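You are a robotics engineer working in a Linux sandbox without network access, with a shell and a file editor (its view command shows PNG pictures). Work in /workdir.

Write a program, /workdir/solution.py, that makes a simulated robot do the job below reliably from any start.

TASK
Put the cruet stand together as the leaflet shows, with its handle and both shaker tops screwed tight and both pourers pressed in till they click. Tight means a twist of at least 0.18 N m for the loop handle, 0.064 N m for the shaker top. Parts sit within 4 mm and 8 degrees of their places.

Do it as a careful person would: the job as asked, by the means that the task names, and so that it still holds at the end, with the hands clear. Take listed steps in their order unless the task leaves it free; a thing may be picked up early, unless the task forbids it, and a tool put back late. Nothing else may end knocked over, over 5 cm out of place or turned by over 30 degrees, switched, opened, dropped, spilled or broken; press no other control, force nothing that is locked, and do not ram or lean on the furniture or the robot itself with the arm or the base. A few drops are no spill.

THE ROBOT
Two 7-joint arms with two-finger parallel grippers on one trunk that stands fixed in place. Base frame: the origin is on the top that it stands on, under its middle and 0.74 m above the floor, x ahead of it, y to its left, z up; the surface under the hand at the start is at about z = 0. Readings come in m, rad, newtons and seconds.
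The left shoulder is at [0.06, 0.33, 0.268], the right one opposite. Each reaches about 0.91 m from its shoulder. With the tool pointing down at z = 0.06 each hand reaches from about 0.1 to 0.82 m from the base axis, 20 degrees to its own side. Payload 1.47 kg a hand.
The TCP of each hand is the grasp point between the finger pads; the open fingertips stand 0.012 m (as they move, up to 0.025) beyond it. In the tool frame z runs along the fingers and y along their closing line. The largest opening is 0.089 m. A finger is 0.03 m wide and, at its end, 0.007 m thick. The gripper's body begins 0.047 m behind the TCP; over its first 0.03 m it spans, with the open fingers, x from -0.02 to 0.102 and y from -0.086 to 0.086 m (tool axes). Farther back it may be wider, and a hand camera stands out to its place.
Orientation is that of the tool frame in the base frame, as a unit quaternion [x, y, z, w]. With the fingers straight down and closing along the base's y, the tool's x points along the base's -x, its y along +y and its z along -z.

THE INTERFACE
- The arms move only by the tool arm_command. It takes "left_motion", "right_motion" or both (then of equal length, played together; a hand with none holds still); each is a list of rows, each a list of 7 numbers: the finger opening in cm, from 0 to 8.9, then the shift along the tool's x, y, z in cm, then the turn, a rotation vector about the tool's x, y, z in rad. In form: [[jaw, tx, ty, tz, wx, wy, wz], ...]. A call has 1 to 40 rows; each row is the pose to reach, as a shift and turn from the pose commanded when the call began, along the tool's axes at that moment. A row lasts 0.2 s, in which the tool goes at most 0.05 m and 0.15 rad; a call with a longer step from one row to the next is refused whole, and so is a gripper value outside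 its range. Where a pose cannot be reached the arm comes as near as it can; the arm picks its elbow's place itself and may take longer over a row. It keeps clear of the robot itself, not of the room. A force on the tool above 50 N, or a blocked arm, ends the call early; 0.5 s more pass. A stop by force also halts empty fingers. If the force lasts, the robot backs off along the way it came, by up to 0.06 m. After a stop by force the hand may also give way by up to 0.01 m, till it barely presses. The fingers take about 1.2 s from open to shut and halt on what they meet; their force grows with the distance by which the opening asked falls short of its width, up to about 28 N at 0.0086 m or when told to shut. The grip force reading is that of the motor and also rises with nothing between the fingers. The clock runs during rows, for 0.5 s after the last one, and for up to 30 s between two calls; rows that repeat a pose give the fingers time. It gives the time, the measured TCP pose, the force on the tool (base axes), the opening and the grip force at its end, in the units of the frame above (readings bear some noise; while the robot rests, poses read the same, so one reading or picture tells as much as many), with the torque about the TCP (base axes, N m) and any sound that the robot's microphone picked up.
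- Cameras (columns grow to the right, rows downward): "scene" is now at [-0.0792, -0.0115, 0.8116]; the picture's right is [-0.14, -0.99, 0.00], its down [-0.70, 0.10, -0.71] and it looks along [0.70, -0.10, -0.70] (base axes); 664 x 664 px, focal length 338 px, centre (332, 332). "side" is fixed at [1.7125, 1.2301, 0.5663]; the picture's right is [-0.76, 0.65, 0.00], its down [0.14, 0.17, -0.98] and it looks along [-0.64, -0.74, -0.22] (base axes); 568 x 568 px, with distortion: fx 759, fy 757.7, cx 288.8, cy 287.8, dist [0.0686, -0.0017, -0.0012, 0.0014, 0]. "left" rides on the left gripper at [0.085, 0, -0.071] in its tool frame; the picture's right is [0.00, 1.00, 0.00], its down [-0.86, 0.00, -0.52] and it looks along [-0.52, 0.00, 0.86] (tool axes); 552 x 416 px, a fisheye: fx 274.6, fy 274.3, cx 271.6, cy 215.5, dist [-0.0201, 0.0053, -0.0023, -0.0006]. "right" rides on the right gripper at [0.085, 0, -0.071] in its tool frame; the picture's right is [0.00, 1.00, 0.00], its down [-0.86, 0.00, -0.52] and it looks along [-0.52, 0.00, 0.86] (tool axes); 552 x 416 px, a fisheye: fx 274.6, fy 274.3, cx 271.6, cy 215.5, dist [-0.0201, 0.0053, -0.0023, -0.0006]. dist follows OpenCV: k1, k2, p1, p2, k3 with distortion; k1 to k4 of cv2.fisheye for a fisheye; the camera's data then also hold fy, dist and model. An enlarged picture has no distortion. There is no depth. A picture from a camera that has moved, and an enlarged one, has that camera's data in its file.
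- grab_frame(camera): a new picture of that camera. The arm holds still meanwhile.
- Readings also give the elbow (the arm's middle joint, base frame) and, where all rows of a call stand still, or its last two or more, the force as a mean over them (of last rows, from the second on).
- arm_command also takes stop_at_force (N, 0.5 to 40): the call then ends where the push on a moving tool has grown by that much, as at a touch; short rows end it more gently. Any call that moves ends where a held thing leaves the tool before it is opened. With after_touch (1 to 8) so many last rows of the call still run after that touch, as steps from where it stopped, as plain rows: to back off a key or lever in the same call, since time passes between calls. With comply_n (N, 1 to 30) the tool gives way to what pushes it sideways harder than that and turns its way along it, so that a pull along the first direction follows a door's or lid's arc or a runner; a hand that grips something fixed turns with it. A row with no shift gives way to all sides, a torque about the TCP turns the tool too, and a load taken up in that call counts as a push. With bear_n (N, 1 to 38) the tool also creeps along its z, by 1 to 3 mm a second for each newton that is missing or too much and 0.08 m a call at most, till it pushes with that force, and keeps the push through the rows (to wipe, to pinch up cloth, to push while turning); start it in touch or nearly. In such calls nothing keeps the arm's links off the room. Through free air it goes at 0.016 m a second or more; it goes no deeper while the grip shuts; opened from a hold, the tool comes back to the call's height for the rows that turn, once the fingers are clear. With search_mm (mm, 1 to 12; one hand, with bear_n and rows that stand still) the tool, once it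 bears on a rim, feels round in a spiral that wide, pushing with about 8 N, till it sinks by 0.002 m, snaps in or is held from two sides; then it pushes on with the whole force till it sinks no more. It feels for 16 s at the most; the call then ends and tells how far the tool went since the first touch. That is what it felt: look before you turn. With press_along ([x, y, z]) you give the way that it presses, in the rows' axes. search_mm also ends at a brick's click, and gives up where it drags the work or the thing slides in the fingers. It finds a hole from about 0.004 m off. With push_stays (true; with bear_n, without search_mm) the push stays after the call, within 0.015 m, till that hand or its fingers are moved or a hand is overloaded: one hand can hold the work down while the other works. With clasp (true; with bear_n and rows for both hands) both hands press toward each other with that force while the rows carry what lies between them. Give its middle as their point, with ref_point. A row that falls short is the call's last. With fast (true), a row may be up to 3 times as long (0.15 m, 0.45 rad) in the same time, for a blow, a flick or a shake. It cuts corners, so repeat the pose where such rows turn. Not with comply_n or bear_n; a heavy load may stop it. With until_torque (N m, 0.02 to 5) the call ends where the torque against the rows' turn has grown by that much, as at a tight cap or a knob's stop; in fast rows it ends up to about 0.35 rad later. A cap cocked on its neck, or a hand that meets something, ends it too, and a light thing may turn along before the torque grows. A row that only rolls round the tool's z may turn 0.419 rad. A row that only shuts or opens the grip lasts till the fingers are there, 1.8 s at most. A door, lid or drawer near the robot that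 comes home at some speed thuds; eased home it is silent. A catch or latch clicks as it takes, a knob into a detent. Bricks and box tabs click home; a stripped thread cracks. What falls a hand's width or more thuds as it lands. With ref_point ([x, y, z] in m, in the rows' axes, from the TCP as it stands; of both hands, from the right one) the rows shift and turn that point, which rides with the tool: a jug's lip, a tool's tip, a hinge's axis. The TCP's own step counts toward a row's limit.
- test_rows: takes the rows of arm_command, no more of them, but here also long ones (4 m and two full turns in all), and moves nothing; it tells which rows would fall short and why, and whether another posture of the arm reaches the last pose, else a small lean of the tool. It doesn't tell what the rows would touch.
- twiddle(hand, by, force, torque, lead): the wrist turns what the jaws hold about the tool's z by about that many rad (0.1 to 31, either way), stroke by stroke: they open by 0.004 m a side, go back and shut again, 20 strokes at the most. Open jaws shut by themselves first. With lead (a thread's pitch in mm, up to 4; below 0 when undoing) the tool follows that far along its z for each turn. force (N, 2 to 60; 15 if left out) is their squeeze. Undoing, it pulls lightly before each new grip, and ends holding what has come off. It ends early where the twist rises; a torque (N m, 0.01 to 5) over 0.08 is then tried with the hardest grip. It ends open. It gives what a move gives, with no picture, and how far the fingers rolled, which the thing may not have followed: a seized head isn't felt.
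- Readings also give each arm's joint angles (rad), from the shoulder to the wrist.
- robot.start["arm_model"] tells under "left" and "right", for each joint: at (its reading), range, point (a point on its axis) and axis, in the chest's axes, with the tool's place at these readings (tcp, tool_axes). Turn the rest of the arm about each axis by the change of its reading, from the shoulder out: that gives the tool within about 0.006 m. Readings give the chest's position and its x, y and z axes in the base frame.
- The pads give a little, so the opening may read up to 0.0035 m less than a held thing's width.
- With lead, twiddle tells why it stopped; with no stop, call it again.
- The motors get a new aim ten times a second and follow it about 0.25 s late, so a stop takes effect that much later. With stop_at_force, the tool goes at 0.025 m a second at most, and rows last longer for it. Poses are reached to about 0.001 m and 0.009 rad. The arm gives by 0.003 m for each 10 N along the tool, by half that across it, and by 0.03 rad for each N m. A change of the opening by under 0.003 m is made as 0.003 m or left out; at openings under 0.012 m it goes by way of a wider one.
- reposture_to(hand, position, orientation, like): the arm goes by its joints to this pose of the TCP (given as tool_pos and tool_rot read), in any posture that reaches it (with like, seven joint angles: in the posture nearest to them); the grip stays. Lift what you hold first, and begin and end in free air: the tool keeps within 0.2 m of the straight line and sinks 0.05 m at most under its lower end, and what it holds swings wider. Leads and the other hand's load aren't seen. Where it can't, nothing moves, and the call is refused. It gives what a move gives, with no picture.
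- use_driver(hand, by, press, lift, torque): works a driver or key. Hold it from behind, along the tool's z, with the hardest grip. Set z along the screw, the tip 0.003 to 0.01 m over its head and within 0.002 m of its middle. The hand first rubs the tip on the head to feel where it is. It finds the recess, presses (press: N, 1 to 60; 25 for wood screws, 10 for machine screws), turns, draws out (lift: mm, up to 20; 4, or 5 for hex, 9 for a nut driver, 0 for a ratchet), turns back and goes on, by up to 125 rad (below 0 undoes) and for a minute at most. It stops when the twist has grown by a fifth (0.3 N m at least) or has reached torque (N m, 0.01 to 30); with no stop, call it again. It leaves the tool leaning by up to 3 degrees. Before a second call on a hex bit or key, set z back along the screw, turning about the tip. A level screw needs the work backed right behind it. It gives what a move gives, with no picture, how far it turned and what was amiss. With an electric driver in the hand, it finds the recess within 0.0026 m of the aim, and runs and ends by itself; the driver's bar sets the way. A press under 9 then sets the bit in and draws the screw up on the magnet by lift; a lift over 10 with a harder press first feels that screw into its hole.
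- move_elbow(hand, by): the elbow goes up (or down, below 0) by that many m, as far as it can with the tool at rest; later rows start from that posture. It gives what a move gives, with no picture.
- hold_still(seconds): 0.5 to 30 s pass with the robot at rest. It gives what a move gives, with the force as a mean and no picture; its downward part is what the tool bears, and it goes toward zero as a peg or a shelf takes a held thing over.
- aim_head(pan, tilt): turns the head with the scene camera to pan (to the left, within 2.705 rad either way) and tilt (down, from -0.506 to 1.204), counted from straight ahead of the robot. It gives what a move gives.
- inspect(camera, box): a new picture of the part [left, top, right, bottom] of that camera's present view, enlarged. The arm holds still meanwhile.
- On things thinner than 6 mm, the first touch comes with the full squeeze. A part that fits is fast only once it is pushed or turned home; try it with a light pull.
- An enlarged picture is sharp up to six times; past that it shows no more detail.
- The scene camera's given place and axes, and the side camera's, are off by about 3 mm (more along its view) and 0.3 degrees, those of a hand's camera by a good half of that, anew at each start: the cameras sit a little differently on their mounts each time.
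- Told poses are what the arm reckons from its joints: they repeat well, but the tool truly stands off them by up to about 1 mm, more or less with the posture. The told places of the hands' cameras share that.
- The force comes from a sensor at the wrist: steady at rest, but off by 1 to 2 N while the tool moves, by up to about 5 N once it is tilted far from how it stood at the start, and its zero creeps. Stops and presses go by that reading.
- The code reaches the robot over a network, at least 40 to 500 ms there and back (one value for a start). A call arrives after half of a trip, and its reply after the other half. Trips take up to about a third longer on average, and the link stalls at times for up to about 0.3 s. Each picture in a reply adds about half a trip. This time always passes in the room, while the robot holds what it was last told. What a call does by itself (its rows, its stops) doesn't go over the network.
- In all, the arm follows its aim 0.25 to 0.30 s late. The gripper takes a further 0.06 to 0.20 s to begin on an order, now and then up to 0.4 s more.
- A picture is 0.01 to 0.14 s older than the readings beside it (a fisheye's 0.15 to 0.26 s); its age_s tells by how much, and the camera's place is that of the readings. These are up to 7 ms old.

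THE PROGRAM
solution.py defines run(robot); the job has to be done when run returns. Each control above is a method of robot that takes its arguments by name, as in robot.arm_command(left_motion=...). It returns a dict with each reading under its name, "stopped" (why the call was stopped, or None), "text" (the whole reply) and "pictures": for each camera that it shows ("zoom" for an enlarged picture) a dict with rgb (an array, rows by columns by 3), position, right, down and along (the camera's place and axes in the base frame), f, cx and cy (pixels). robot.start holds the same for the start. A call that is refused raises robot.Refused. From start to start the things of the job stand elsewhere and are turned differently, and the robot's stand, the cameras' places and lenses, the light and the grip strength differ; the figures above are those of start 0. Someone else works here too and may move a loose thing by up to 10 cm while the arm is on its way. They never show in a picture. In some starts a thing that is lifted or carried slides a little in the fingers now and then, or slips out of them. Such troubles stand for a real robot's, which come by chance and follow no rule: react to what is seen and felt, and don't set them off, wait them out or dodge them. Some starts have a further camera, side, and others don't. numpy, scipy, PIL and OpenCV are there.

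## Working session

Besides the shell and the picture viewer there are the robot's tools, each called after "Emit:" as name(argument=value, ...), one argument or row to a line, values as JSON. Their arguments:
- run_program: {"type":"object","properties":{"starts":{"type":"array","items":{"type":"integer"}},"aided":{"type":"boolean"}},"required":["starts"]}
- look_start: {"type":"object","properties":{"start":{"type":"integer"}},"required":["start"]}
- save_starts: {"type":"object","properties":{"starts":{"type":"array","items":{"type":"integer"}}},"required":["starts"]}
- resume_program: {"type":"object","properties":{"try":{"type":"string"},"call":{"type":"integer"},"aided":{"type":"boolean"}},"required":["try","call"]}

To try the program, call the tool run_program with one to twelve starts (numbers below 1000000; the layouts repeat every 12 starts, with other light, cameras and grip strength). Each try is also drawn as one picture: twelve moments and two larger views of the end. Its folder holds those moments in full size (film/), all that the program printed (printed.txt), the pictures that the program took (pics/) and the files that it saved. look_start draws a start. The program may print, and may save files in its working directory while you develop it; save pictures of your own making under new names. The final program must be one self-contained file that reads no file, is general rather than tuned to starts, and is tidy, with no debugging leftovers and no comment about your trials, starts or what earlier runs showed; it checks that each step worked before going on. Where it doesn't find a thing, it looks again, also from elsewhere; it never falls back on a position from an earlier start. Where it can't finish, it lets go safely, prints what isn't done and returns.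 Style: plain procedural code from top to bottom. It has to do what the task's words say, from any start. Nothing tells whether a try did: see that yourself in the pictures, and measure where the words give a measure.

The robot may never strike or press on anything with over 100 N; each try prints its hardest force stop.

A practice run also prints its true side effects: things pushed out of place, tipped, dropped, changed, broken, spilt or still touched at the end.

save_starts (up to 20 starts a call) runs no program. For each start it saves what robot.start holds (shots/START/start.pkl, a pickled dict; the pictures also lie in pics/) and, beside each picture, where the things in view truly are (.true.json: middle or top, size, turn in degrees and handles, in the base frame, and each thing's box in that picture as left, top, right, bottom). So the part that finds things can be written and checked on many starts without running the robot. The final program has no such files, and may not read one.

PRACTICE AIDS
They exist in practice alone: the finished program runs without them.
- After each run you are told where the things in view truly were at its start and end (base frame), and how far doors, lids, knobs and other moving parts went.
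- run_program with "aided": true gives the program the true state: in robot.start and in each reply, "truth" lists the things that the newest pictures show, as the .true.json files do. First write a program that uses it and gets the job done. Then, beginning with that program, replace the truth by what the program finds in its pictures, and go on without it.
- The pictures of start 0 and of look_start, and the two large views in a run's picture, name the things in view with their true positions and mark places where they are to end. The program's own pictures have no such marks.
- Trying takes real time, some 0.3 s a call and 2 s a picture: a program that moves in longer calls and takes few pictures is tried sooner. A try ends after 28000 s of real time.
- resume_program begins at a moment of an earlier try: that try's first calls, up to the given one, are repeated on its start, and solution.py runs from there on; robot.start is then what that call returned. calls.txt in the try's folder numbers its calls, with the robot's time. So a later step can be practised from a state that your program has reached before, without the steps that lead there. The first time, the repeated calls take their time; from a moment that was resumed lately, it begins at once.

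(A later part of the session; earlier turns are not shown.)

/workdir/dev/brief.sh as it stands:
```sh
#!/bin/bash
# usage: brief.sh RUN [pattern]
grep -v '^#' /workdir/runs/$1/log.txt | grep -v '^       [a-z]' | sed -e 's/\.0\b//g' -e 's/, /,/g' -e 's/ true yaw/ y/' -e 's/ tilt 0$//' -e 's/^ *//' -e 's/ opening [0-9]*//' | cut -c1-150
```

Emit:
run_program(
  starts=[68,69,70,71,72,73,75,79],
  aided=true,
)

```text
start 68: the program ran to its end; ended at 1769 s after 947 calls; force stops 0; side effects: none; picture: runs/047_start68/film.png
truly, at the start (base frame, m): cruet stand dish middle [0.613, -0.135, 0.044], turned 176.0 degrees; ring carrier middle [0.492, -0.409, 0.038], turned 91.0 degrees; oil cruet middle [0.646, -0.353, 0.059], turned 91.0 degrees; vinegar cruet middle [0.447, 0.105, 0.059], turned 90.0 degrees; salt shaker middle [0.547, 0.105, 0.035], turned 90.0 degrees; pepper shaker middle [0.647, -0.433, 0.035], turned 91.0 degrees; toothpick holder middle [0.637, 0.1, 0.038], turned 90.0 degrees; loop handle middle [0.587, -0.508, 0.052], turned 91.0 degrees; pourer middle [0.629, 0.316, 0.015], turned 66.0 degrees; pourer middle [0.481, 0.153, 0.016], turned 159.0 degrees; shaker top middle [0.584, 0.162, 0.013], turned 5.0 degrees; shaker top middle [0.553, 0.342, 0.009], turned 46.0 degrees; cruet leaflet middle [0.223, -0.028, 0.133], turned 100.0 degrees; right cruet tray middle [0.547, 0.175, 0.008], turned 90.0 degrees; left cruet tray middle [0.547, -0.429, 0.01], turned 91.0 degrees
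truly, at the end (base frame, m): cruet stand dish middle [0.502, -0.1, 0.044], turned 150.0 degrees; ring carrier middle [0.507, -0.094, 0.04], turned 150.0 degrees; oil cruet middle [0.52, -0.145, 0.061], turned 129.0 degrees; vinegar cruet middle [0.457, -0.109, 0.061], turned -31.0 degrees; salt shaker middle [0.557, -0.103, 0.037], turned 33.0 degrees; pepper shaker middle [0.476, -0.055, 0.037], turned -80.0 degrees; toothpick holder middle [0.528, -0.057, 0.04], turned 89.0 degrees; loop handle middle [0.502, -0.101, 0.122], turned 155.0 degrees; pourer middle [0.52, -0.145, 0.131], turned 95.0 degrees; pourer middle [0.457, -0.109, 0.131], turned 156.0 degrees; shaker top middle [0.476, -0.055, 0.065], turned -167.0 degrees; shaker top middle [0.557, -0.103, 0.065], turned -95.0 degrees; red staff t-shirt middle [0.513, 0.487, 0.044], its own corners (two of the hem, then the upper outer ends) [[0.521, 0.392, 0.005], [0.494, 0.497, 0.002], [0.642, 0.406, 0.012], [0.453, 0.417, 0.001]], the middle of its top edge [0.545, 0.597, 0.005], 12% lying open; left cruet tray middle [0.547, -0.429, 0.01], turned 91.0 degrees
Mishap: the pepper was dropped.
Mishap: the top 1 was dropped.
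Mishap: the top 2 was dropped.
Mishap: the oil was dropped.
Mishap: the pourer 2 was dropped.
Mishap: there is no room to set the pourer 2.
The cruet stand is together.

start 69: the program ran to its end; ended at 2542 s after 1218 calls; force stops 0; side effects: none; picture: runs/047_start69/film.png
truly, at the start (base frame, m): cruet stand dish middle [0.589, -0.125, 0.044], turned -151.0 degrees; ring carrier middle [0.476, -0.408, 0.038], turned 87.0 degrees; oil cruet middle [0.633, -0.362, 0.059], turned 87.0 degrees; vinegar cruet middle [0.463, 0.099, 0.059], turned 90.0 degrees; salt shaker middle [0.563, 0.099, 0.035], turned 90.0 degrees; pepper shaker middle [0.629, -0.442, 0.035], turned 87.0 degrees; toothpick holder middle [0.653, 0.093, 0.038], turned 90.0 degrees; loop handle middle [0.565, -0.513, 0.052], turned 87.0 degrees; pourer middle [0.527, 0.221, 0.016], turned -136.0 degrees; pourer middle [0.449, 0.318, 0.014], turned 109.0 degrees; shaker top middle [0.624, 0.272, 0.013], turned 17.0 degrees; shaker top middle [0.58, 0.18, 0.013], turned 35.0 degrees; cruet leaflet middle [0.231, -0.037, 0.133], turned 98.0 degrees; right cruet tray middle [0.563, 0.169, 0.008], turned 90.0 degrees; red staff t-shirt middle [0.513, 0.487, 0.044], its own corners (two of the hem, then the upper outer ends) [[0.521, 0.392, 0.005], [0.494, 0.497, 0.002], [0.642, 0.406, 0.012], [0.453, 0.417, 0.001]], the middle of its top edge [0.545, 0.597, 0.005], 12% lying open
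truly, at the end (base frame, m): cruet stand dish middle [0.501, -0.11, 0.044], turned -170.0 degrees; ring carrier middle [0.5, -0.102, 0.04], turned -171.0 degrees; oil cruet middle [0.633, -0.362, 0.059], turned 87.0 degrees; vinegar cruet middle [0.463, 0.099, 0.059], turned 90.0 degrees; salt shaker middle [0.563, 0.099, 0.035], turned 90.0 degrees; pepper shaker middle [0.47, -0.151, 0.037], turned 92.0 degrees; toothpick holder middle [0.493, -0.06, 0.04], turned 129.0 degrees; loop handle middle [0.501, -0.11, 0.122], turned -166.0 degrees; pourer middle [0.525, 0.22, 0.016], turned -147.0 degrees; pourer middle [0.449, 0.318, 0.014], turned 109.0 degrees; shaker top middle [0.624, 0.272, 0.013], turned 17.0 degrees; shaker top middle [0.58, 0.18, 0.013], turned 35.0 degrees; red staff t-shirt middle [0.513, 0.487, 0.044], its own corners (two of the hem, then the upper outer ends) [[0.521, 0.392, 0.005], [0.494, 0.497, 0.002], [0.642, 0.406, 0.012], [0.453, 0.417, 0.001]], the middle of its top edge [0.545, 0.597, 0.005], 12% lying open; left cruet tray middle [0.529, -0.431, 0.01], turned 87.0 degrees
Mishap: the dish is not where it should be.
Mishap: the handle was dropped.
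Mishap: the holder was dropped.
Mishap: the pepper was dropped.
Mishap: the pepper is not where it should be.
Mishap: there is no room to take the pepper.
Mishap: there is no room to take the pepper.
Mishap: the pepper is not where it should be.
Mishap: there is no room to take the pepper.
Mishap: the pepper is not where it should be.
Mishap: there is no room to take the pepper.
Mishap: the pepper is not where it should be.
Mishap: the pepper is not where it should be.
Mishap: the pepper is nowhere to be seen.
Mishap: the pepper is nowhere to be seen.
Not done: setting in the pepper; setting in the salt; screwing on top 1; screwing on top 2; setting in the oil; setting in the vinegar; pressing in pourer 1; pressing in pourer 2.

start 70: the program ran to its end; ended at 2402 s after 1406 calls; force stops 0; side effects: none; picture: runs/047_start70/film.png
truly, at the start (base frame, m): cruet stand dish middle [0.637, -0.096, 0.044], turned 179.0 degrees; ring carrier middle [0.498, -0.452, 0.038], turned 80.0 degrees; oil cruet middle [0.659, -0.424, 0.059], turned 80.0 degrees; vinegar cruet middle [0.456, 0.109, 0.059], turned 87.0 degrees; salt shaker middle [0.556, 0.104, 0.035], turned 87.0 degrees; pepper shaker middle [0.646, -0.503, 0.035], turned 80.0 degrees; toothpick holder middle [0.646, 0.095, 0.038], turned 87.0 degrees; loop handle middle [0.574, -0.566, 0.052], turned 80.0 degrees; pourer middle [0.459, 0.224, 0.016], turned -68.0 degrees; pourer middle [0.51, 0.162, 0.016], turned 151.0 degrees; shaker top middle [0.583, 0.154, 0.013], turned 40.0 degrees; shaker top middle [0.664, 0.19, 0.013], turned 177.0 degrees; cruet leaflet middle [0.232, -0.117, 0.133], turned 92.0 degrees; right cruet tray middle [0.56, 0.174, 0.008], turned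 87.0 degrees; red staff t-shirt middle [0.513, 0.487, 0.044], its own corners (two of the hem, then the upper outer ends) [[0.521, 0.392, 0.005], [0.494, 0.497, 0.002], [0.642, 0.406, 0.012], [0.453, 0.417, 0.001]], the middle of its top edge [0.545, 0.597, 0.005], 12% lying open
truly, at the end (base frame, m): cruet stand dish middle [0.499, -0.099, 0.044], turned -171.0 degrees; ring carrier middle [0.498, -0.091, 0.04], turned -170.0 degrees; oil cruet middle [0.659, -0.424, 0.059], turned 80.0 degrees; vinegar cruet middle [0.456, 0.109, 0.059], turned 87.0 degrees; salt shaker middle [0.556, 0.104, 0.035], turned 87.0 degrees; pepper shaker middle [0.646, -0.503, 0.035], turned 80.0 degrees; toothpick holder middle [0.49, -0.049, 0.042], turned -103.0 degrees; loop handle middle [0.499, -0.099, 0.122], turned -167.0 degrees; pourer middle [0.457, 0.222, 0.016], turned -153.0 degrees; pourer middle [0.509, 0.16, 0.016], turned -126.0 degrees; shaker top middle [0.583, 0.154, 0.013], turned 40.0 degrees; shaker top middle [0.664, 0.19, 0.013], turned 177.0 degrees; red staff t-shirt middle [0.513, 0.487, 0.044], its own corners (two of the hem, then the upper outer ends) [[0.521, 0.392, 0.005], [0.494, 0.497, 0.002], [0.642, 0.406, 0.012], [0.453, 0.417, 0.001]], the middle of its top edge [0.545, 0.597, 0.005], 12% lying open; left cruet tray middle [0.548, -0.481, 0.01], turned 80.0 degrees
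Mishap: the handle was dropped.
Mishap: the holder was dropped.
Mishap: the holder is not where it should be.
Mishap: the holder is not where it should be.
Mishap: the holder is nowhere to be seen.
Mishap: the holder is nowhere to be seen.
Mishap: there is no room to take the holder.
Mishap: the holder is nowhere to be seen.
Mishap: the fingers did not get hold of the holder.
Mishap: the holder is not where it should be.
Mishap: the holder is nowhere to be seen.
Mishap: the holder is nowhere to be seen.
Mishap: the holder is nowhere to be seen.
Not done: setting in the holder; setting in the pepper; setting in the salt; screwing on top 1; screwing on top 2; setting in the oil; setting in the vinegar; pressing in pourer 1; pressing in pourer 2.

start 71: the program ran to its end; ended at 2825 s after 1766 calls; force stops 0; side effects: none; picture: runs/047_start71/film.png
truly, at the start (base frame, m): cruet stand dish middle [0.524, -0.066, 0.044], turned 64.0 degrees; ring carrier middle [0.431, -0.323, 0.038], turned 92.0 degrees; oil cruet middle [0.583, -0.263, 0.059], turned 92.0 degrees; vinegar cruet middle [0.397, 0.255, 0.059], turned 90.0 degrees; salt shaker middle [0.497, 0.255, 0.035], turned 90.0 degrees; pepper shaker middle [0.586, -0.343, 0.035], turned 92.0 degrees; toothpick holder middle [0.587, 0.25, 0.038], turned 90.0 degrees; loop handle middle [0.528, -0.42, 0.052], turned 92.0 degrees; pourer middle [0.514, 0.468, 0.014], turned 93.0 degrees; pourer middle [0.442, 0.425, 0.016], turned -75.0 degrees; shaker top middle [0.478, 0.334, 0.013], turned 153.0 degrees; shaker top middle [0.401, 0.365, 0.013], turned -43.0 degrees; cruet leaflet middle [0.164, 0.015, 0.133], turned 88.0 degrees; right cruet tray middle [0.497, 0.325,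 0.008], turned 90.0 degrees; left cruet tray middle [0.486, -0.341, 0.01], turned 92.0 degrees
truly, at the end (base frame, m): cruet stand dish middle [0.507, 0.01, 0.044], turned 159.0 degrees; ring carrier middle [0.5, 0.013, 0.04], turned -111.0 degrees; oil cruet middle [0.549, 0.033, 0.061], turned 82.0 degrees; vinegar cruet middle [0.524, -0.035, 0.061], turned 25.0 degrees; salt shaker middle [0.499, 0.063, 0.037], turned 74.0 degrees; pepper shaker middle [0.466, -0.025, 0.037], turned -107.0 degrees; toothpick holder middle [0.46, 0.028, 0.04], turned 129.0 degrees; loop handle middle [0.507, 0.01, 0.122], turned -110.0 degrees; pourer middle [0.299, 0.141, 0.012], turned 93.0 degrees; pourer middle [0.524, -0.035, 0.131], turned -81.0 degrees; shaker top middle [0.466, -0.025, 0.065], turned -95.0 degrees; shaker top middle [0.499, 0.063, 0.065], turned -165.0 degrees; red staff t-shirt middle [0.463, 0.637, 0.044], its own corners (two of the hem, then the upper outer ends) [[0.472, 0.542, 0.005], [0.444, 0.647, 0.002], [0.592, 0.556, 0.012], [0.403, 0.567, 0.001]], the middle of its top edge [0.495, 0.748, 0.005], 12% lying open; left cruet tray middle [0.486, -0.341, 0.01], turned 92.0 degrees; right cruet tray middle [0.496, 0.327, 0.008], turned 90.0 degrees
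Mishap: the holder was dropped.
Mishap: the top 1 was dropped.
Mishap: the top 2 was dropped.
Mishap: the top 2 is not where it should be.
Mishap: the pourer 1 was dropped.
Mishap: the fingers did not get hold of the pourer 1.
Mishap: the pourer 1 is not where it should be.
Mishap: the pourer 1 is not where it should be.
Mishap: the pourer 1 has slipped out of the fingers.
Mishap: the pourer 2 is not where it should be.
Mishap: the pourer 2 is not where it should be.
Mishap: the pourer 2 is not where it should be.
Mishap: the pourer 2 is not where it should be.
Mishap: the pourer 2 is not where it should be.
Mishap: the pourer 2 is not where it should be.
Mishap: the pourer 2 is not where it should be.
Mishap: the pourer 2 is not where it should be.
Mishap: the pourer 2 is not where it should be.
Mishap: the pourer 2 is not where it should be.
Mishap: the pourer 2 is not where it should be.
Mishap: the pourer 2 is not where it should be.
Not done: pressing in pourer 2.

start 72: the program ran to its end; ended at 1434 s after 834 calls; force stops 0; side effects: none; picture: runs/047_start72/film.png
truly, at the start (base frame, m): cruet stand dish middle [0.567, -0.191, 0.044], turned -154.0 degrees; ring carrier middle [0.497, -0.463, 0.038], turned 78.0 degrees; oil cruet middle [0.66, -0.443, 0.059], turned 78.0 degrees; vinegar cruet middle [0.447, 0.105, 0.059], turned 90.0 degrees; salt shaker middle [0.547, 0.105, 0.035], turned 90.0 degrees; pepper shaker middle [0.642, -0.521, 0.035], turned 78.0 degrees; toothpick holder middle [0.637, 0.1, 0.038], turned 90.0 degrees; loop handle middle [0.568, -0.581, 0.052], turned 78.0 degrees; pourer middle [0.484, 0.172, 0.016], turned -130.0 degrees; pourer middle [0.447, 0.282, 0.016], turned -134.0 degrees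; shaker top middle [0.542, 0.334, 0.009], turned -163.0 degrees; shaker top middle [0.647, 0.332, 0.009], turned 12.0 degrees; cruet leaflet middle [0.222, -0.08, 0.133], turned 88.0 degrees; right cruet tray middle [0.547, 0.175, 0.008], turned 90.0 degrees; red staff t-shirt middle [0.513, 0.487, 0.044], its own corners (two of the hem, then the upper outer ends) [[0.521, 0.392, 0.005], [0.494, 0.497, 0.002], [0.642, 0.406, 0.012], [0.453, 0.417, 0.001]], the middle of its top edge [0.545, 0.597, 0.005], 12% lying open
truly, at the end (base frame, m): cruet stand dish middle [0.503, -0.099, 0.044], turned 149.0 degrees; ring carrier middle [0.508, -0.093, 0.04], turned 149.0 degrees; oil cruet middle [0.52, -0.144, 0.061], turned 19.0 degrees; vinegar cruet middle [0.458, -0.108, 0.061], turned -51.0 degrees; salt shaker middle [0.556, -0.101, 0.037], turned -9.0 degrees; pepper shaker middle [0.478, -0.054, 0.037], turned 123.0 degrees; toothpick holder middle [0.53, -0.056, 0.04], turned 93.0 degrees; loop handle middle [0.503, -0.099, 0.122], turned 150.0 degrees; pourer middle [0.52, -0.144, 0.131], turned -151.0 degrees; pourer middle [0.458, -0.108, 0.131], turned -180.0 degrees; shaker top middle [0.478, -0.054, 0.065], turned 139.0 degrees; shaker top middle [0.556, -0.101, 0.065], turned 14.0 degrees; red staff t-shirt middle [0.513, 0.487, 0.044], its own corners (two of the hem, then the upper outer ends) [[0.521, 0.392, 0.005], [0.494, 0.497, 0.002], [0.642, 0.406, 0.012], [0.453, 0.417, 0.001]], the middle of its top edge [0.545, 0.597, 0.005], 12% lying open; left cruet tray middle [0.546, -0.494, 0.01], turned 78.0 degrees
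Mishap: the handle was dropped.
Mishap: the pepper was dropped.
Mishap: the top 2 was dropped.
Mishap: the vinegar was dropped.
The cruet stand is together.

start 73: the program ran to its end; ended at 1211 s after 628 calls; force stops 0; side effects: none; picture: runs/047_start73/film.png
truly, at the start (base frame, m): cruet stand dish middle [0.516, 0.138, 0.044], turned 177.0 degrees; ring carrier middle [0.425, -0.17, 0.038], turned 99.0 degrees; oil cruet middle [0.569, -0.092, 0.059], turned 99.0 degrees; vinegar cruet middle [0.411, 0.348, 0.059], turned 90.0 degrees; salt shaker middle [0.511, 0.349, 0.035], turned 90.0 degrees; pepper shaker middle [0.581, -0.171, 0.035], turned 99.0 degrees; toothpick holder middle [0.601, 0.344, 0.038], turned 90.0 degrees; loop handle middle [0.533, -0.254, 0.052], turned 99.0 degrees; pourer middle [0.417, 0.42, 0.016], turned 71.0 degrees; pourer middle [0.606, 0.579, 0.012], turned 175.0 degrees; shaker top middle [0.495, 0.446, 0.013], turned 137.0 degrees; shaker top middle [0.565, 0.394, 0.013], turned 75.0 degrees; cruet leaflet middle [0.169, 0.005, 0.133], turned 89.0 degrees; right cruet tray middle [0.511, 0.419, 0.008], turned 90.0 degrees; left cruet tray middle [0.482, -0.181, 0.01], turned 99.0 degrees
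truly, at the end (base frame, m): cruet stand dish middle [0.504, 0.1, 0.044], turned -172.0 degrees; ring carrier middle [0.503, 0.109, 0.04], turned -171.0 degrees; oil cruet middle [0.569, -0.092, 0.059], turned 99.0 degrees; vinegar cruet middle [0.411, 0.348, 0.059], turned 90.0 degrees; salt shaker middle [0.511, 0.349, 0.035], turned 90.0 degrees; pepper shaker middle [0.581, -0.171, 0.035], turned 99.0 degrees; toothpick holder middle [0.601, 0.344, 0.038], turned 90.0 degrees; loop handle middle [0.521, 0.058, 0.044], turned 12.0 degrees; pourer middle [0.417, 0.42, 0.016], turned 71.0 degrees; pourer middle [0.606, 0.579, 0.012], turned 175.0 degrees; shaker top middle [0.495, 0.446, 0.013], turned 137.0 degrees; shaker top middle [0.565, 0.394, 0.013], turned 75.0 degrees; right cruet tray middle [0.511, 0.419, 0.008], turned 90.0 degrees; red staff t-shirt middle [0.463, 0.737, 0.044], its own corners (two of the hem, then the upper outer ends) [[0.472, 0.642, 0.005], [0.444, 0.747, 0.002], [0.592, 0.656, 0.012], [0.403, 0.667, 0.001]], the middle of its top edge [0.495, 0.848, 0.005], 12% lying open
Mishap: the handle was dropped.
Mishap: the handle is not where it should be.
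Mishap: the handle is not where it should be.
Mishap: the handle is not where it should be.
Mishap: the handle is not where it should be.
Mishap: the fingers did not get hold of the handle.
Mishap: the handle is not where it should be.
Mishap: the fingers did not get hold of the handle.
Mishap: the fingers did not get hold of the handle.
Mishap: the fingers did not get hold of the handle.
Mishap: the fingers did not get hold of the handle.
Mishap: the fingers did not get hold of the handle.
Not done: screwing on the handle; setting in the holder; setting in the pepper; setting in the salt; screwing on top 1; screwing on top 2; setting in the oil; setting in the vinegar; pressing in pourer 1; pressing in pourer 2.

start 75: the program ran to its end; ended at 1187 s after 590 calls; force stops 0; side effects: none; picture: runs/047_start75/film.png
truly, at the start (base frame, m): cruet stand dish middle [0.522, -0.132, 0.044], turned 4.0 degrees; ring carrier middle [0.448, -0.5, 0.038], turned 91.0 degrees; oil cruet middle [0.601, -0.443, 0.059], turned 91.0 degrees; vinegar cruet middle [0.447, 0.105, 0.059], turned 90.0 degrees; salt shaker middle [0.547, 0.105, 0.035], turned 90.0 degrees; pepper shaker middle [0.602, -0.523, 0.035], turned 91.0 degrees; toothpick holder middle [0.637, 0.1, 0.038], turned 90.0 degrees; loop handle middle [0.543, -0.599, 0.052], turned 91.0 degrees; pourer middle [0.543, 0.19, 0.016], turned -87.0 degrees; pourer middle [0.451, 0.175, 0.016], turned 150.0 degrees; shaker top middle [0.599, 0.204, 0.013], turned -80.0 degrees; shaker top middle [0.484, 0.338, 0.009], turned -84.0 degrees; cruet leaflet middle [0.227, -0.126, 0.133], turned 88.0 degrees; right cruet tray middle [0.547, 0.175, 0.008], turned 90.0 degrees
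truly, at the end (base frame, m): cruet stand dish middle [0.501, -0.1, 0.044], turned 10.0 degrees; ring carrier middle [0.499, -0.092, 0.04], turned -170.0 degrees; oil cruet middle [0.601, -0.443, 0.059], turned 91.0 degrees; vinegar cruet middle [0.447, 0.105, 0.059], turned 90.0 degrees; salt shaker middle [0.547, 0.105, 0.035], turned 90.0 degrees; pepper shaker middle [0.602, -0.523, 0.035], turned 91.0 degrees; toothpick holder middle [0.637, 0.1, 0.038], turned 90.0 degrees; loop handle middle [0.508, -0.168, 0.023], turned -165.0 degrees; pourer middle [0.543, 0.19, 0.016], turned -87.0 degrees; pourer middle [0.451, 0.175, 0.016], turned 150.0 degrees; shaker top middle [0.599, 0.204, 0.013], turned -80.0 degrees; shaker top middle [0.484, 0.338, 0.009], turned -84.0 degrees; red staff t-shirt middle [0.513, 0.487, 0.044], its own corners (two of the hem, then the upper outer ends) [[0.521, 0.392, 0.005], [0.494, 0.497, 0.002], [0.642, 0.406, 0.012], [0.453, 0.417, 0.001]], the middle of its top edge [0.545, 0.597, 0.005], 12% lying open; left cruet tray middle [0.502, -0.519, 0.01], turned 91.0 degrees
Mishap: the handle was dropped.
Mishap: the handle is not where it should be.
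Mishap: the handle is not where it should be.
Mishap: the handle is not where it should be.
Mishap: the fingers did not get hold of the handle.
Mishap: the handle is not where it should be.
Mishap: the handle is not where it should be.
Mishap: the handle is not where it should be.
Mishap: the handle is not where it should be.
Mishap: the handle is not where it should be.
Mishap: the handle is not where it should be.
Mishap: the handle is not where it should be.
Not done: screwing on the handle; setting in the holder; setting in the pepper; setting in the salt; screwing on top 1; screwing on top 2; setting in the oil; setting in the vinegar; pressing in pourer 1; pressing in pourer 2.

start 79: the program ran to its end; ended at 1213 s after 671 calls; force stops 0; side effects: none; picture: runs/047_start79/film.png
truly, at the start (base frame, m): cruet stand dish middle [0.516, 0.134, 0.044], turned 83.0 degrees; ring carrier middle [0.42, -0.179, 0.038], turned 88.0 degrees; oil cruet middle [0.577, -0.13, 0.059], turned 88.0 degrees; vinegar cruet middle [0.397, 0.355, 0.059], turned 90.0 degrees; salt shaker middle [0.497, 0.355, 0.035], turned 90.0 degrees; pepper shaker middle [0.573, -0.21, 0.035], turned 88.0 degrees; toothpick holder middle [0.587, 0.35, 0.038], turned 90.0 degrees; loop handle middle [0.511, -0.283, 0.052], turned 88.0 degrees; pourer middle [0.411, 0.452, 0.016], turned -83.0 degrees; pourer middle [0.496, 0.588, 0.012], turned 29.0 degrees; shaker top middle [0.535, 0.417, 0.013], turned -179.0 degrees; shaker top middle [0.472, 0.435, 0.013], turned 14.0 degrees; right cruet tray middle [0.497, 0.425, 0.008], turned 90.0 degrees; cruet leaflet middle [0.176, -0.006, 0.133], turned 93.0 degrees; left cruet tray middle [0.474, -0.201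, 0.01], turned 88.0 degrees
truly, at the end (base frame, m): cruet stand dish middle [0.502, 0.069, 0.044], turned 38.0 degrees; ring carrier middle [0.508, 0.074, 0.04], turned 128.0 degrees; oil cruet middle [0.503, 0.022, 0.061], turned 137.0 degrees; vinegar cruet middle [0.457, 0.078, 0.061], turned 80.0 degrees; salt shaker middle [0.551, 0.049, 0.037], turned -81.0 degrees; pepper shaker middle [0.493, 0.121, 0.037], turned 144.0 degrees; toothpick holder middle [0.542, 0.1, 0.04], turned 150.0 degrees; loop handle middle [0.502, 0.069, 0.122], turned -50.0 degrees; pourer middle [0.503, 0.022, 0.131], turned -85.0 degrees; pourer middle [0.457, 0.078, 0.131], turned -19.0 degrees; shaker top middle [0.493, 0.121, 0.065], turned -62.0 degrees; shaker top middle [0.551, 0.049, 0.065], turned 126.0 degrees; right cruet tray middle [0.497, 0.425, 0.008], turned 90.0 degrees; red staff t-shirt middle [0.463, 0.737, 0.044], its own corners (two of the hem, then the upper outer ends) [[0.472, 0.642, 0.005], [0.444, 0.747, 0.002], [0.592, 0.656, 0.012], [0.403, 0.667, 0.001]], the middle of its top edge [0.495, 0.848, 0.005], 12% lying open; left cruet tray middle [0.474, -0.201, 0.01], turned 88.0 degrees
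Mishap: the top 1 was dropped.
Mishap: the pourer 1 was dropped.
The cruet stand is together.
```

```bash
cd /workdir; p(){ echo "=== $1"; bash dev/brief.sh 047_start$1 | awk "/$2/{p=1} p" | head -$3 | cut -c1-112; }; p 69 "DROP pepper" 22; p 70 "DROP holder" 16; p 73 "DROP handle" 40; p 75 "DROP handle" 24; p 71 "DROP pourer 1" 50
```

```text
=== 69
DROP pepper 0.89 [448.4,-120.6,172.5,-12.9,0.3]
!! Mishap: the pepper was dropped.
search pepper 0.43
SURVEY s057 missing [] 46 s
GRASP right [469.5,-152,69.7,-270,-20] gap 4.1
LOOK k058 pepper [469.5,-147.5,6,0,0] rate 0.24 moved 4.5 ERR [-0.5,3.5,-61.5] y 92 tilt 180
!! Mishap: the pepper is not where it should be.
search pepper 0.34
SURVEY s059 missing [] 43 s
GRASP right [452.3,-154.4,64,-237.8,0] gap 0
LOOK k060 pepper [486,-150.9,15.2,191.8,76.1] rate 0.33 moved 6.5 ERR [-13,-6,-14.5] y 92 tilt 180
!! Mishap: there is no room to take the pepper.
search pepper 0.33
SURVEY s061 missing [] 40 s
GRASP right [479.3,-164.2,90.1,-175.5,0] gap 0
LOOK k062 pepper [480.7,-146.5,74.4,262.7,159.4] rate 0.48 moved 13 ERR [9.3,-6.1,8.8] y 92 tilt 180
!! Mishap: there is no room to take the pepper.
search pepper 0.31
SURVEY s063 missing [] 39 s
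GRASP right [469.5,-152.5,69.7,-270,-20] gap 4.1
LOOK k064 pepper [469.6,-145.4,6,0,0] rate 0.24 moved 7.1 ERR [-0.4,5.6,-61.5] y 92 tilt 180
!! Mishap: the pepper is not where it should be.
=== 70
DROP holder 0.99 [489.4,-48.9,98.7,-100.1,0.3]
!! Mishap: the holder was dropped.
search holder 0.30
SURVEY s035 missing ['holder'] 41 s
search holder 0.30
SURVEY s036 missing [] 33 s
GRASP right [548.2,-101,60,-91.5,0] gap 0
LOOK k037 holder [563.7,-114,19.5,199.1,88.9] rate 0.17 moved 12.7 ERR [42.6,-76.1,-21.9] y -103 tilt 12
!! Mishap: the holder is not where it should be.
search holder 0.31
SURVEY s038 missing [] 44 s
GRASP left [505.3,36,33.6,177,0] gap 8.5
LOOK k039 holder [550.3,28.2,14,177.4,90] rate 0.17 moved 9.2 ERR [27.3,78.7,-28] y -103 tilt 12
!! Mishap: the holder is not where it should be.
search holder 0.29
SURVEY s040 missing ['holder'] 29 s
=== 73
DROP handle 0.79 [492.1,24.7,56.7,-59.8,0.1]
!! Mishap: the handle was dropped.
search handle 0.33
SURVEY s023 missing [] 53 s
GRASP left [504,25,82,81,0] gap 19.7
LOOK k024 handle [510,24.9,6,342.2,0] rate 0.14 moved 6 ERR [42.3,-23.3,-5.9] y 16 tilt 48
!! Mishap: the handle is not where it should be.
search handle 0.31
SURVEY s025 missing [] 38 s
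GRASP left [419.5,607,76,302.2,0] gap 10.8
LOOK k026 handle [431.5,598,0,253.5,0] rate 0.17 moved 15 ERR [-36.2,549.8,-11.9] y 16 tilt 48
!! Mishap: the handle is not where it should be.
search handle 0.31
SURVEY s027 missing [] 52 s
GRASP left [514.6,69,70.2,134.6,0] gap 4.2
LOOK k028 handle [520,89.9,47.4,235.1,116.6] rate 0.24 moved 3.7 ERR [-6.5,-3.3,-18.2] y 16 tilt 48
!! Mishap: the handle is not where it should be.
search handle 0.30
SURVEY s029 missing [] 34 s
GRASP right [465.9,-43.9,31.1,-174,0] gap 20.2
LOOK k030 handle [546.7,-42.1,0.5,198,81] rate 0.15 moved 11.4 ERR [-0.4,-114.7,-36] y 16 tilt 48
!! Mishap: the handle is not where it should be.
search handle 0.30
SURVEY s031 missing ['handle'] 54 s
search handle 0.32
SURVEY s032 missing [] 51 s
GRASP left [501.8,71.5,72.1,84.4,0] gap 12.3
LOOK k033 handle [494.4,21.1,14.3,76.3,62.6] rate 0.48 moved 6.9 ERR [2.5,4.5,-7.6] y 16 tilt 48
LOOK k034 handle [497.9,22.8,15.2,83.1,63.8] rate 0.43 moved 3.9 ERR [1.1,7.6,-7.6] y 16 tilt 48
!! Mishap: the fingers did not get hold of the handle.
search handle 0.37
SURVEY s035 missing [] 37 s
GRASP left [502.2,58.2,82,72.4,0] gap 15.7
LOOK k036 handle [511.5,62.2,6,339.6,0] rate 0.33 moved 10.1 ERR [13.3,43.4,-8.7] y 82 tilt 46
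LOOK k037 handle [512.4,62.5,6,339.8,0] rate 0.35 moved 0.9 ERR [14.2,43.7,-8.7] y 82 tilt 46
INHAND k038 handle shift [-0,-1,0] rate 0.53 ERR [-37,-22.5,-7.3] y -146 tilt 53
LOOK k039 dish [505,100.3,0,-171.9,0] rate 0.53 moved 0.9 ERR [1,0.3,0] y -172
LOWER short -2.9 aside [-0.2,0]
LOOK k040 handle [499.9,107,78,113.1,0] rate 0.14 moved 8.5 ERR [15.4,56.8,3.8] y 12 tilt 129
!! Mishap: the handle is not where it should be.
=== 75
DROP handle 0.75 [510.3,-216.2,36.5,-59.9,0.2]
!! Mishap: the handle was dropped.
search handle 0.51
SURVEY s023 missing [] 39 s
GRASP right [510.8,-178,82,-91.9,0] gap 20.1
LOOK k024 handle [498.8,-187,6,12.4,0] rate 0.12 moved 15 ERR [-54.9,-31.2,-8.7] y -165 tilt 80
!! Mishap: the handle is not where it should be.
search handle 0.45
SURVEY s025 missing [] 31 s
GRASP right [509.2,-201,76,-88.9,0] gap 30.2
LOOK k026 handle [495.5,-191,0,17.4,0] rate 0.17 moved 17 ERR [-58.2,-35.2,-14.7] y -165 tilt 80
!! Mishap: the handle is not where it should be.
search handle 0.37
SURVEY s027 missing [] 42 s
GRASP right [511.2,-177.8,82,-90.4,0] gap 20.3
LOOK k028 handle [498.5,-184.6,6,10.7,0] rate 0.13 moved 14.5 ERR [-55.2,-28.9,-8.7] y -165 tilt 80
!! Mishap: the handle is not where it should be.
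search handle 0.35
SURVEY s029 missing [] 29 s
GRASP right [480.7,-139,94.5,-184.5,0] gap 4.7
LOOK k030 handle [470.2,-141.9,83.5,-4.5,149.2] rate 0.48 moved 6 ERR [-13.3,24.2,19.2] y -165 tilt 80
LOOK k031 handle [469.2,-143.4,83.2,-3,148.5] rate 0.42 moved 1.8 ERR [-13.7,23.3,19.2] y -165 tilt 80
!! Mishap: the fingers did not get hold of the handle.
search handle 0.35
=== 71
DROP pourer 1 0.51 [410,102.2,70.1,-178.5,45]
!! Mishap: the pourer 1 was dropped.
search pourer 1 0.32
SURVEY s150 missing [] 24 s
GRASP right [497.6,-649.7,29.2,-352.5,45] gap 3.4
LOOK k151 pourer 1 [464.5,-646.7,12,1.7,90] rate 0.34 moved 7.3 ERR [192.5,-786.9,0] y 93 tilt 90
LOOK k152 pourer 1 [463.2,-641.7,12,1.9,90] rate 0.35 moved 5.2 ERR [191.2,-781.8,0] y 93 tilt 90
!! Mishap: the fingers did not get hold of the pourer 1.
search pourer 1 0.32
SURVEY s153 missing [] 24 s
GRASP left [470,191.7,33.1,173.6,0] gap 4.6
LOOK k154 pourer 1 [468.8,191.6,8.1,364.5,77.6] rate 0.15 moved 3.8 ERR [196.1,52.7,1.9] y 93 tilt 90
!! Mishap: the pourer 1 is not where it should be.
search pourer 1 0.28
SURVEY s155 missing ['pourer 1'] 25 s
search socket 2 0.20
search pourer 1 0.32
search pourer 2 0.32
SURVEY s156 missing [] 44 s
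GRASP right [329.8,-661.8,29.2,-116.2,45] gap 4.4
LOOK k157 pourer 1 [348.7,-644.1,12,258.4,90] rate 0.15 moved 12 ERR [44.2,-811.6,0] y 93 tilt 90
!! Mishap: the pourer 1 is not where it should be.
search pourer 1 0.28
SURVEY s158 missing ['pourer 1'] 25 s
search socket 2 0.20
search pourer 1 0.26
search pourer 2 0.37
SURVEY s159 missing ['pourer 1'] 46 s
search pourer 1 0.67
search pourer 2 0.41
SURVEY s160 missing [] 34 s
GRASP left [424.5,421.6,43.3,192.8,0] gap 6.6
LOOK k161 pourer 1 [413.7,418,16,372.2,90] rate 0.59 moved 1.1 ERR [0,-0.3,0] y -77 tilt 90
LOOK k162 pourer 1 [413.1,417.8,16,373.3,90] rate 0.58 moved 0.6 ERR [-0.6,0,0] y -77 tilt 90
!! Mishap: the pourer 1 has slipped out of the fingers.
search pourer 1 0.66
search pourer 2 0.44
SURVEY s163 missing [] 23 s
GRASP left [432,405.4,37.1,196.9,0] gap 10.6
LOOK k164 pourer 1 [426.7,402.6,15.2,18.2,87.4] rate 0.52 moved 1.5 ERR [-0.7,-0,0.4] y -72 tilt 90
LOOK k165 pourer 1 [426.7,402.7,15.3,16.5,87.8] rate 0.50 moved 0.1 ERR [-0.5,-0.6,0.4] y -72 tilt 90
LOWER short 0.5 aside [-0,-0.1]
LOOK k166 pourer 1 [492.2,292.9,16,-80.4,90] rate 0.60 moved 0.4 ERR [-1.3,0.3,0] y -170 tilt 90
GRASP left [497.6,261.3,33.2,279.6,45] gap 27.9
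LOOK k167 pourer 1 [492.9,292.7,16,-80,90] rate 0.73 moved 0.7 ERR [-0.5,0.1,0] y -170 tilt 90
LOOK k168 pourer 1 [492.9,292.7,16,-80,90] rate 0.70 moved 0 ERR [-0.5,0.1,0] y -170 tilt 90
INHAND k169 pourer 1 shift [0,0.5,-0.5] rate 0.49 ERR [-1.5,-0.8,0.3] y -76 tilt 1
LOOK k170 vinegar [522.2,-34.3,6,109.7,0] rate 0.62 moved 1.2 ERR [-0.8,0.7,0] y 25
LOWER short 1.1 aside [-1,-0.4]
LOOK k171 pourer 1 [522.6,-34.1,105,70.2,0] rate 0.65 moved 0.4 ERR [-0.4,0.9,0] y -79
```

```bash
cd /workdir; ls; ls dev dev/p; cat dev/build.sh; wc -l dev/p/*; ls runs | tail -20
```

```text
__pycache__
dev
pics
runs
shots
solution.py
start0
dev:
acc.py
armchk.py
armfit.py
brief.sh
build.sh
cal.pkl
cal.py
dv.py
exp_arm.py
exp_arm2.py
geo.py
kin.py
leaf.pkl
lib0.py
lib1.py
log.sh
mem.py
mkresume.py
mont.py
off.py
old
old2
old3
old4
old5
old6
old7
old8
old9
p
reg.py
reg2.py
replay.py
sub.py
vis.py

dev/p:
1_head.py
2_arm.py
3_move.py
4_see.py
5_find.py
6_task.py
7_run.py
8_dev.py
9_drop.py
9_exp.py
9_resume.py
cd /workdir; cat dev/p/1_head.py dev/p/2_arm.py dev/p/3_move.py dev/p/4_see.py dev/p/5_find.py dev/p/6_task.py dev/p/7_run.py > solution.py
for f in "$@"; do cat dev/p/$f.py >> solution.py; done; python3 -m py_compile solution.py
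  145 dev/p/1_head.py
  206 dev/p/2_arm.py
  189 dev/p/3_move.py
  207 dev/p/4_see.py
  280 dev/p/5_find.py
  555 dev/p/6_task.py
   40 dev/p/7_run.py
   97 dev/p/8_dev.py
   17 dev/p/9_drop.py
    9 dev/p/9_exp.py
    9 dev/p/9_resume.py
 1754 total
045_start63
045_start64
045_start65
045_start66
045_start67
046_start60
046_start61
046_start62
046_start63
046_start64
046_start65
046_start67
047_start68
047_start69
047_start70
047_start71
047_start72
047_start73
047_start75
047_start79
```

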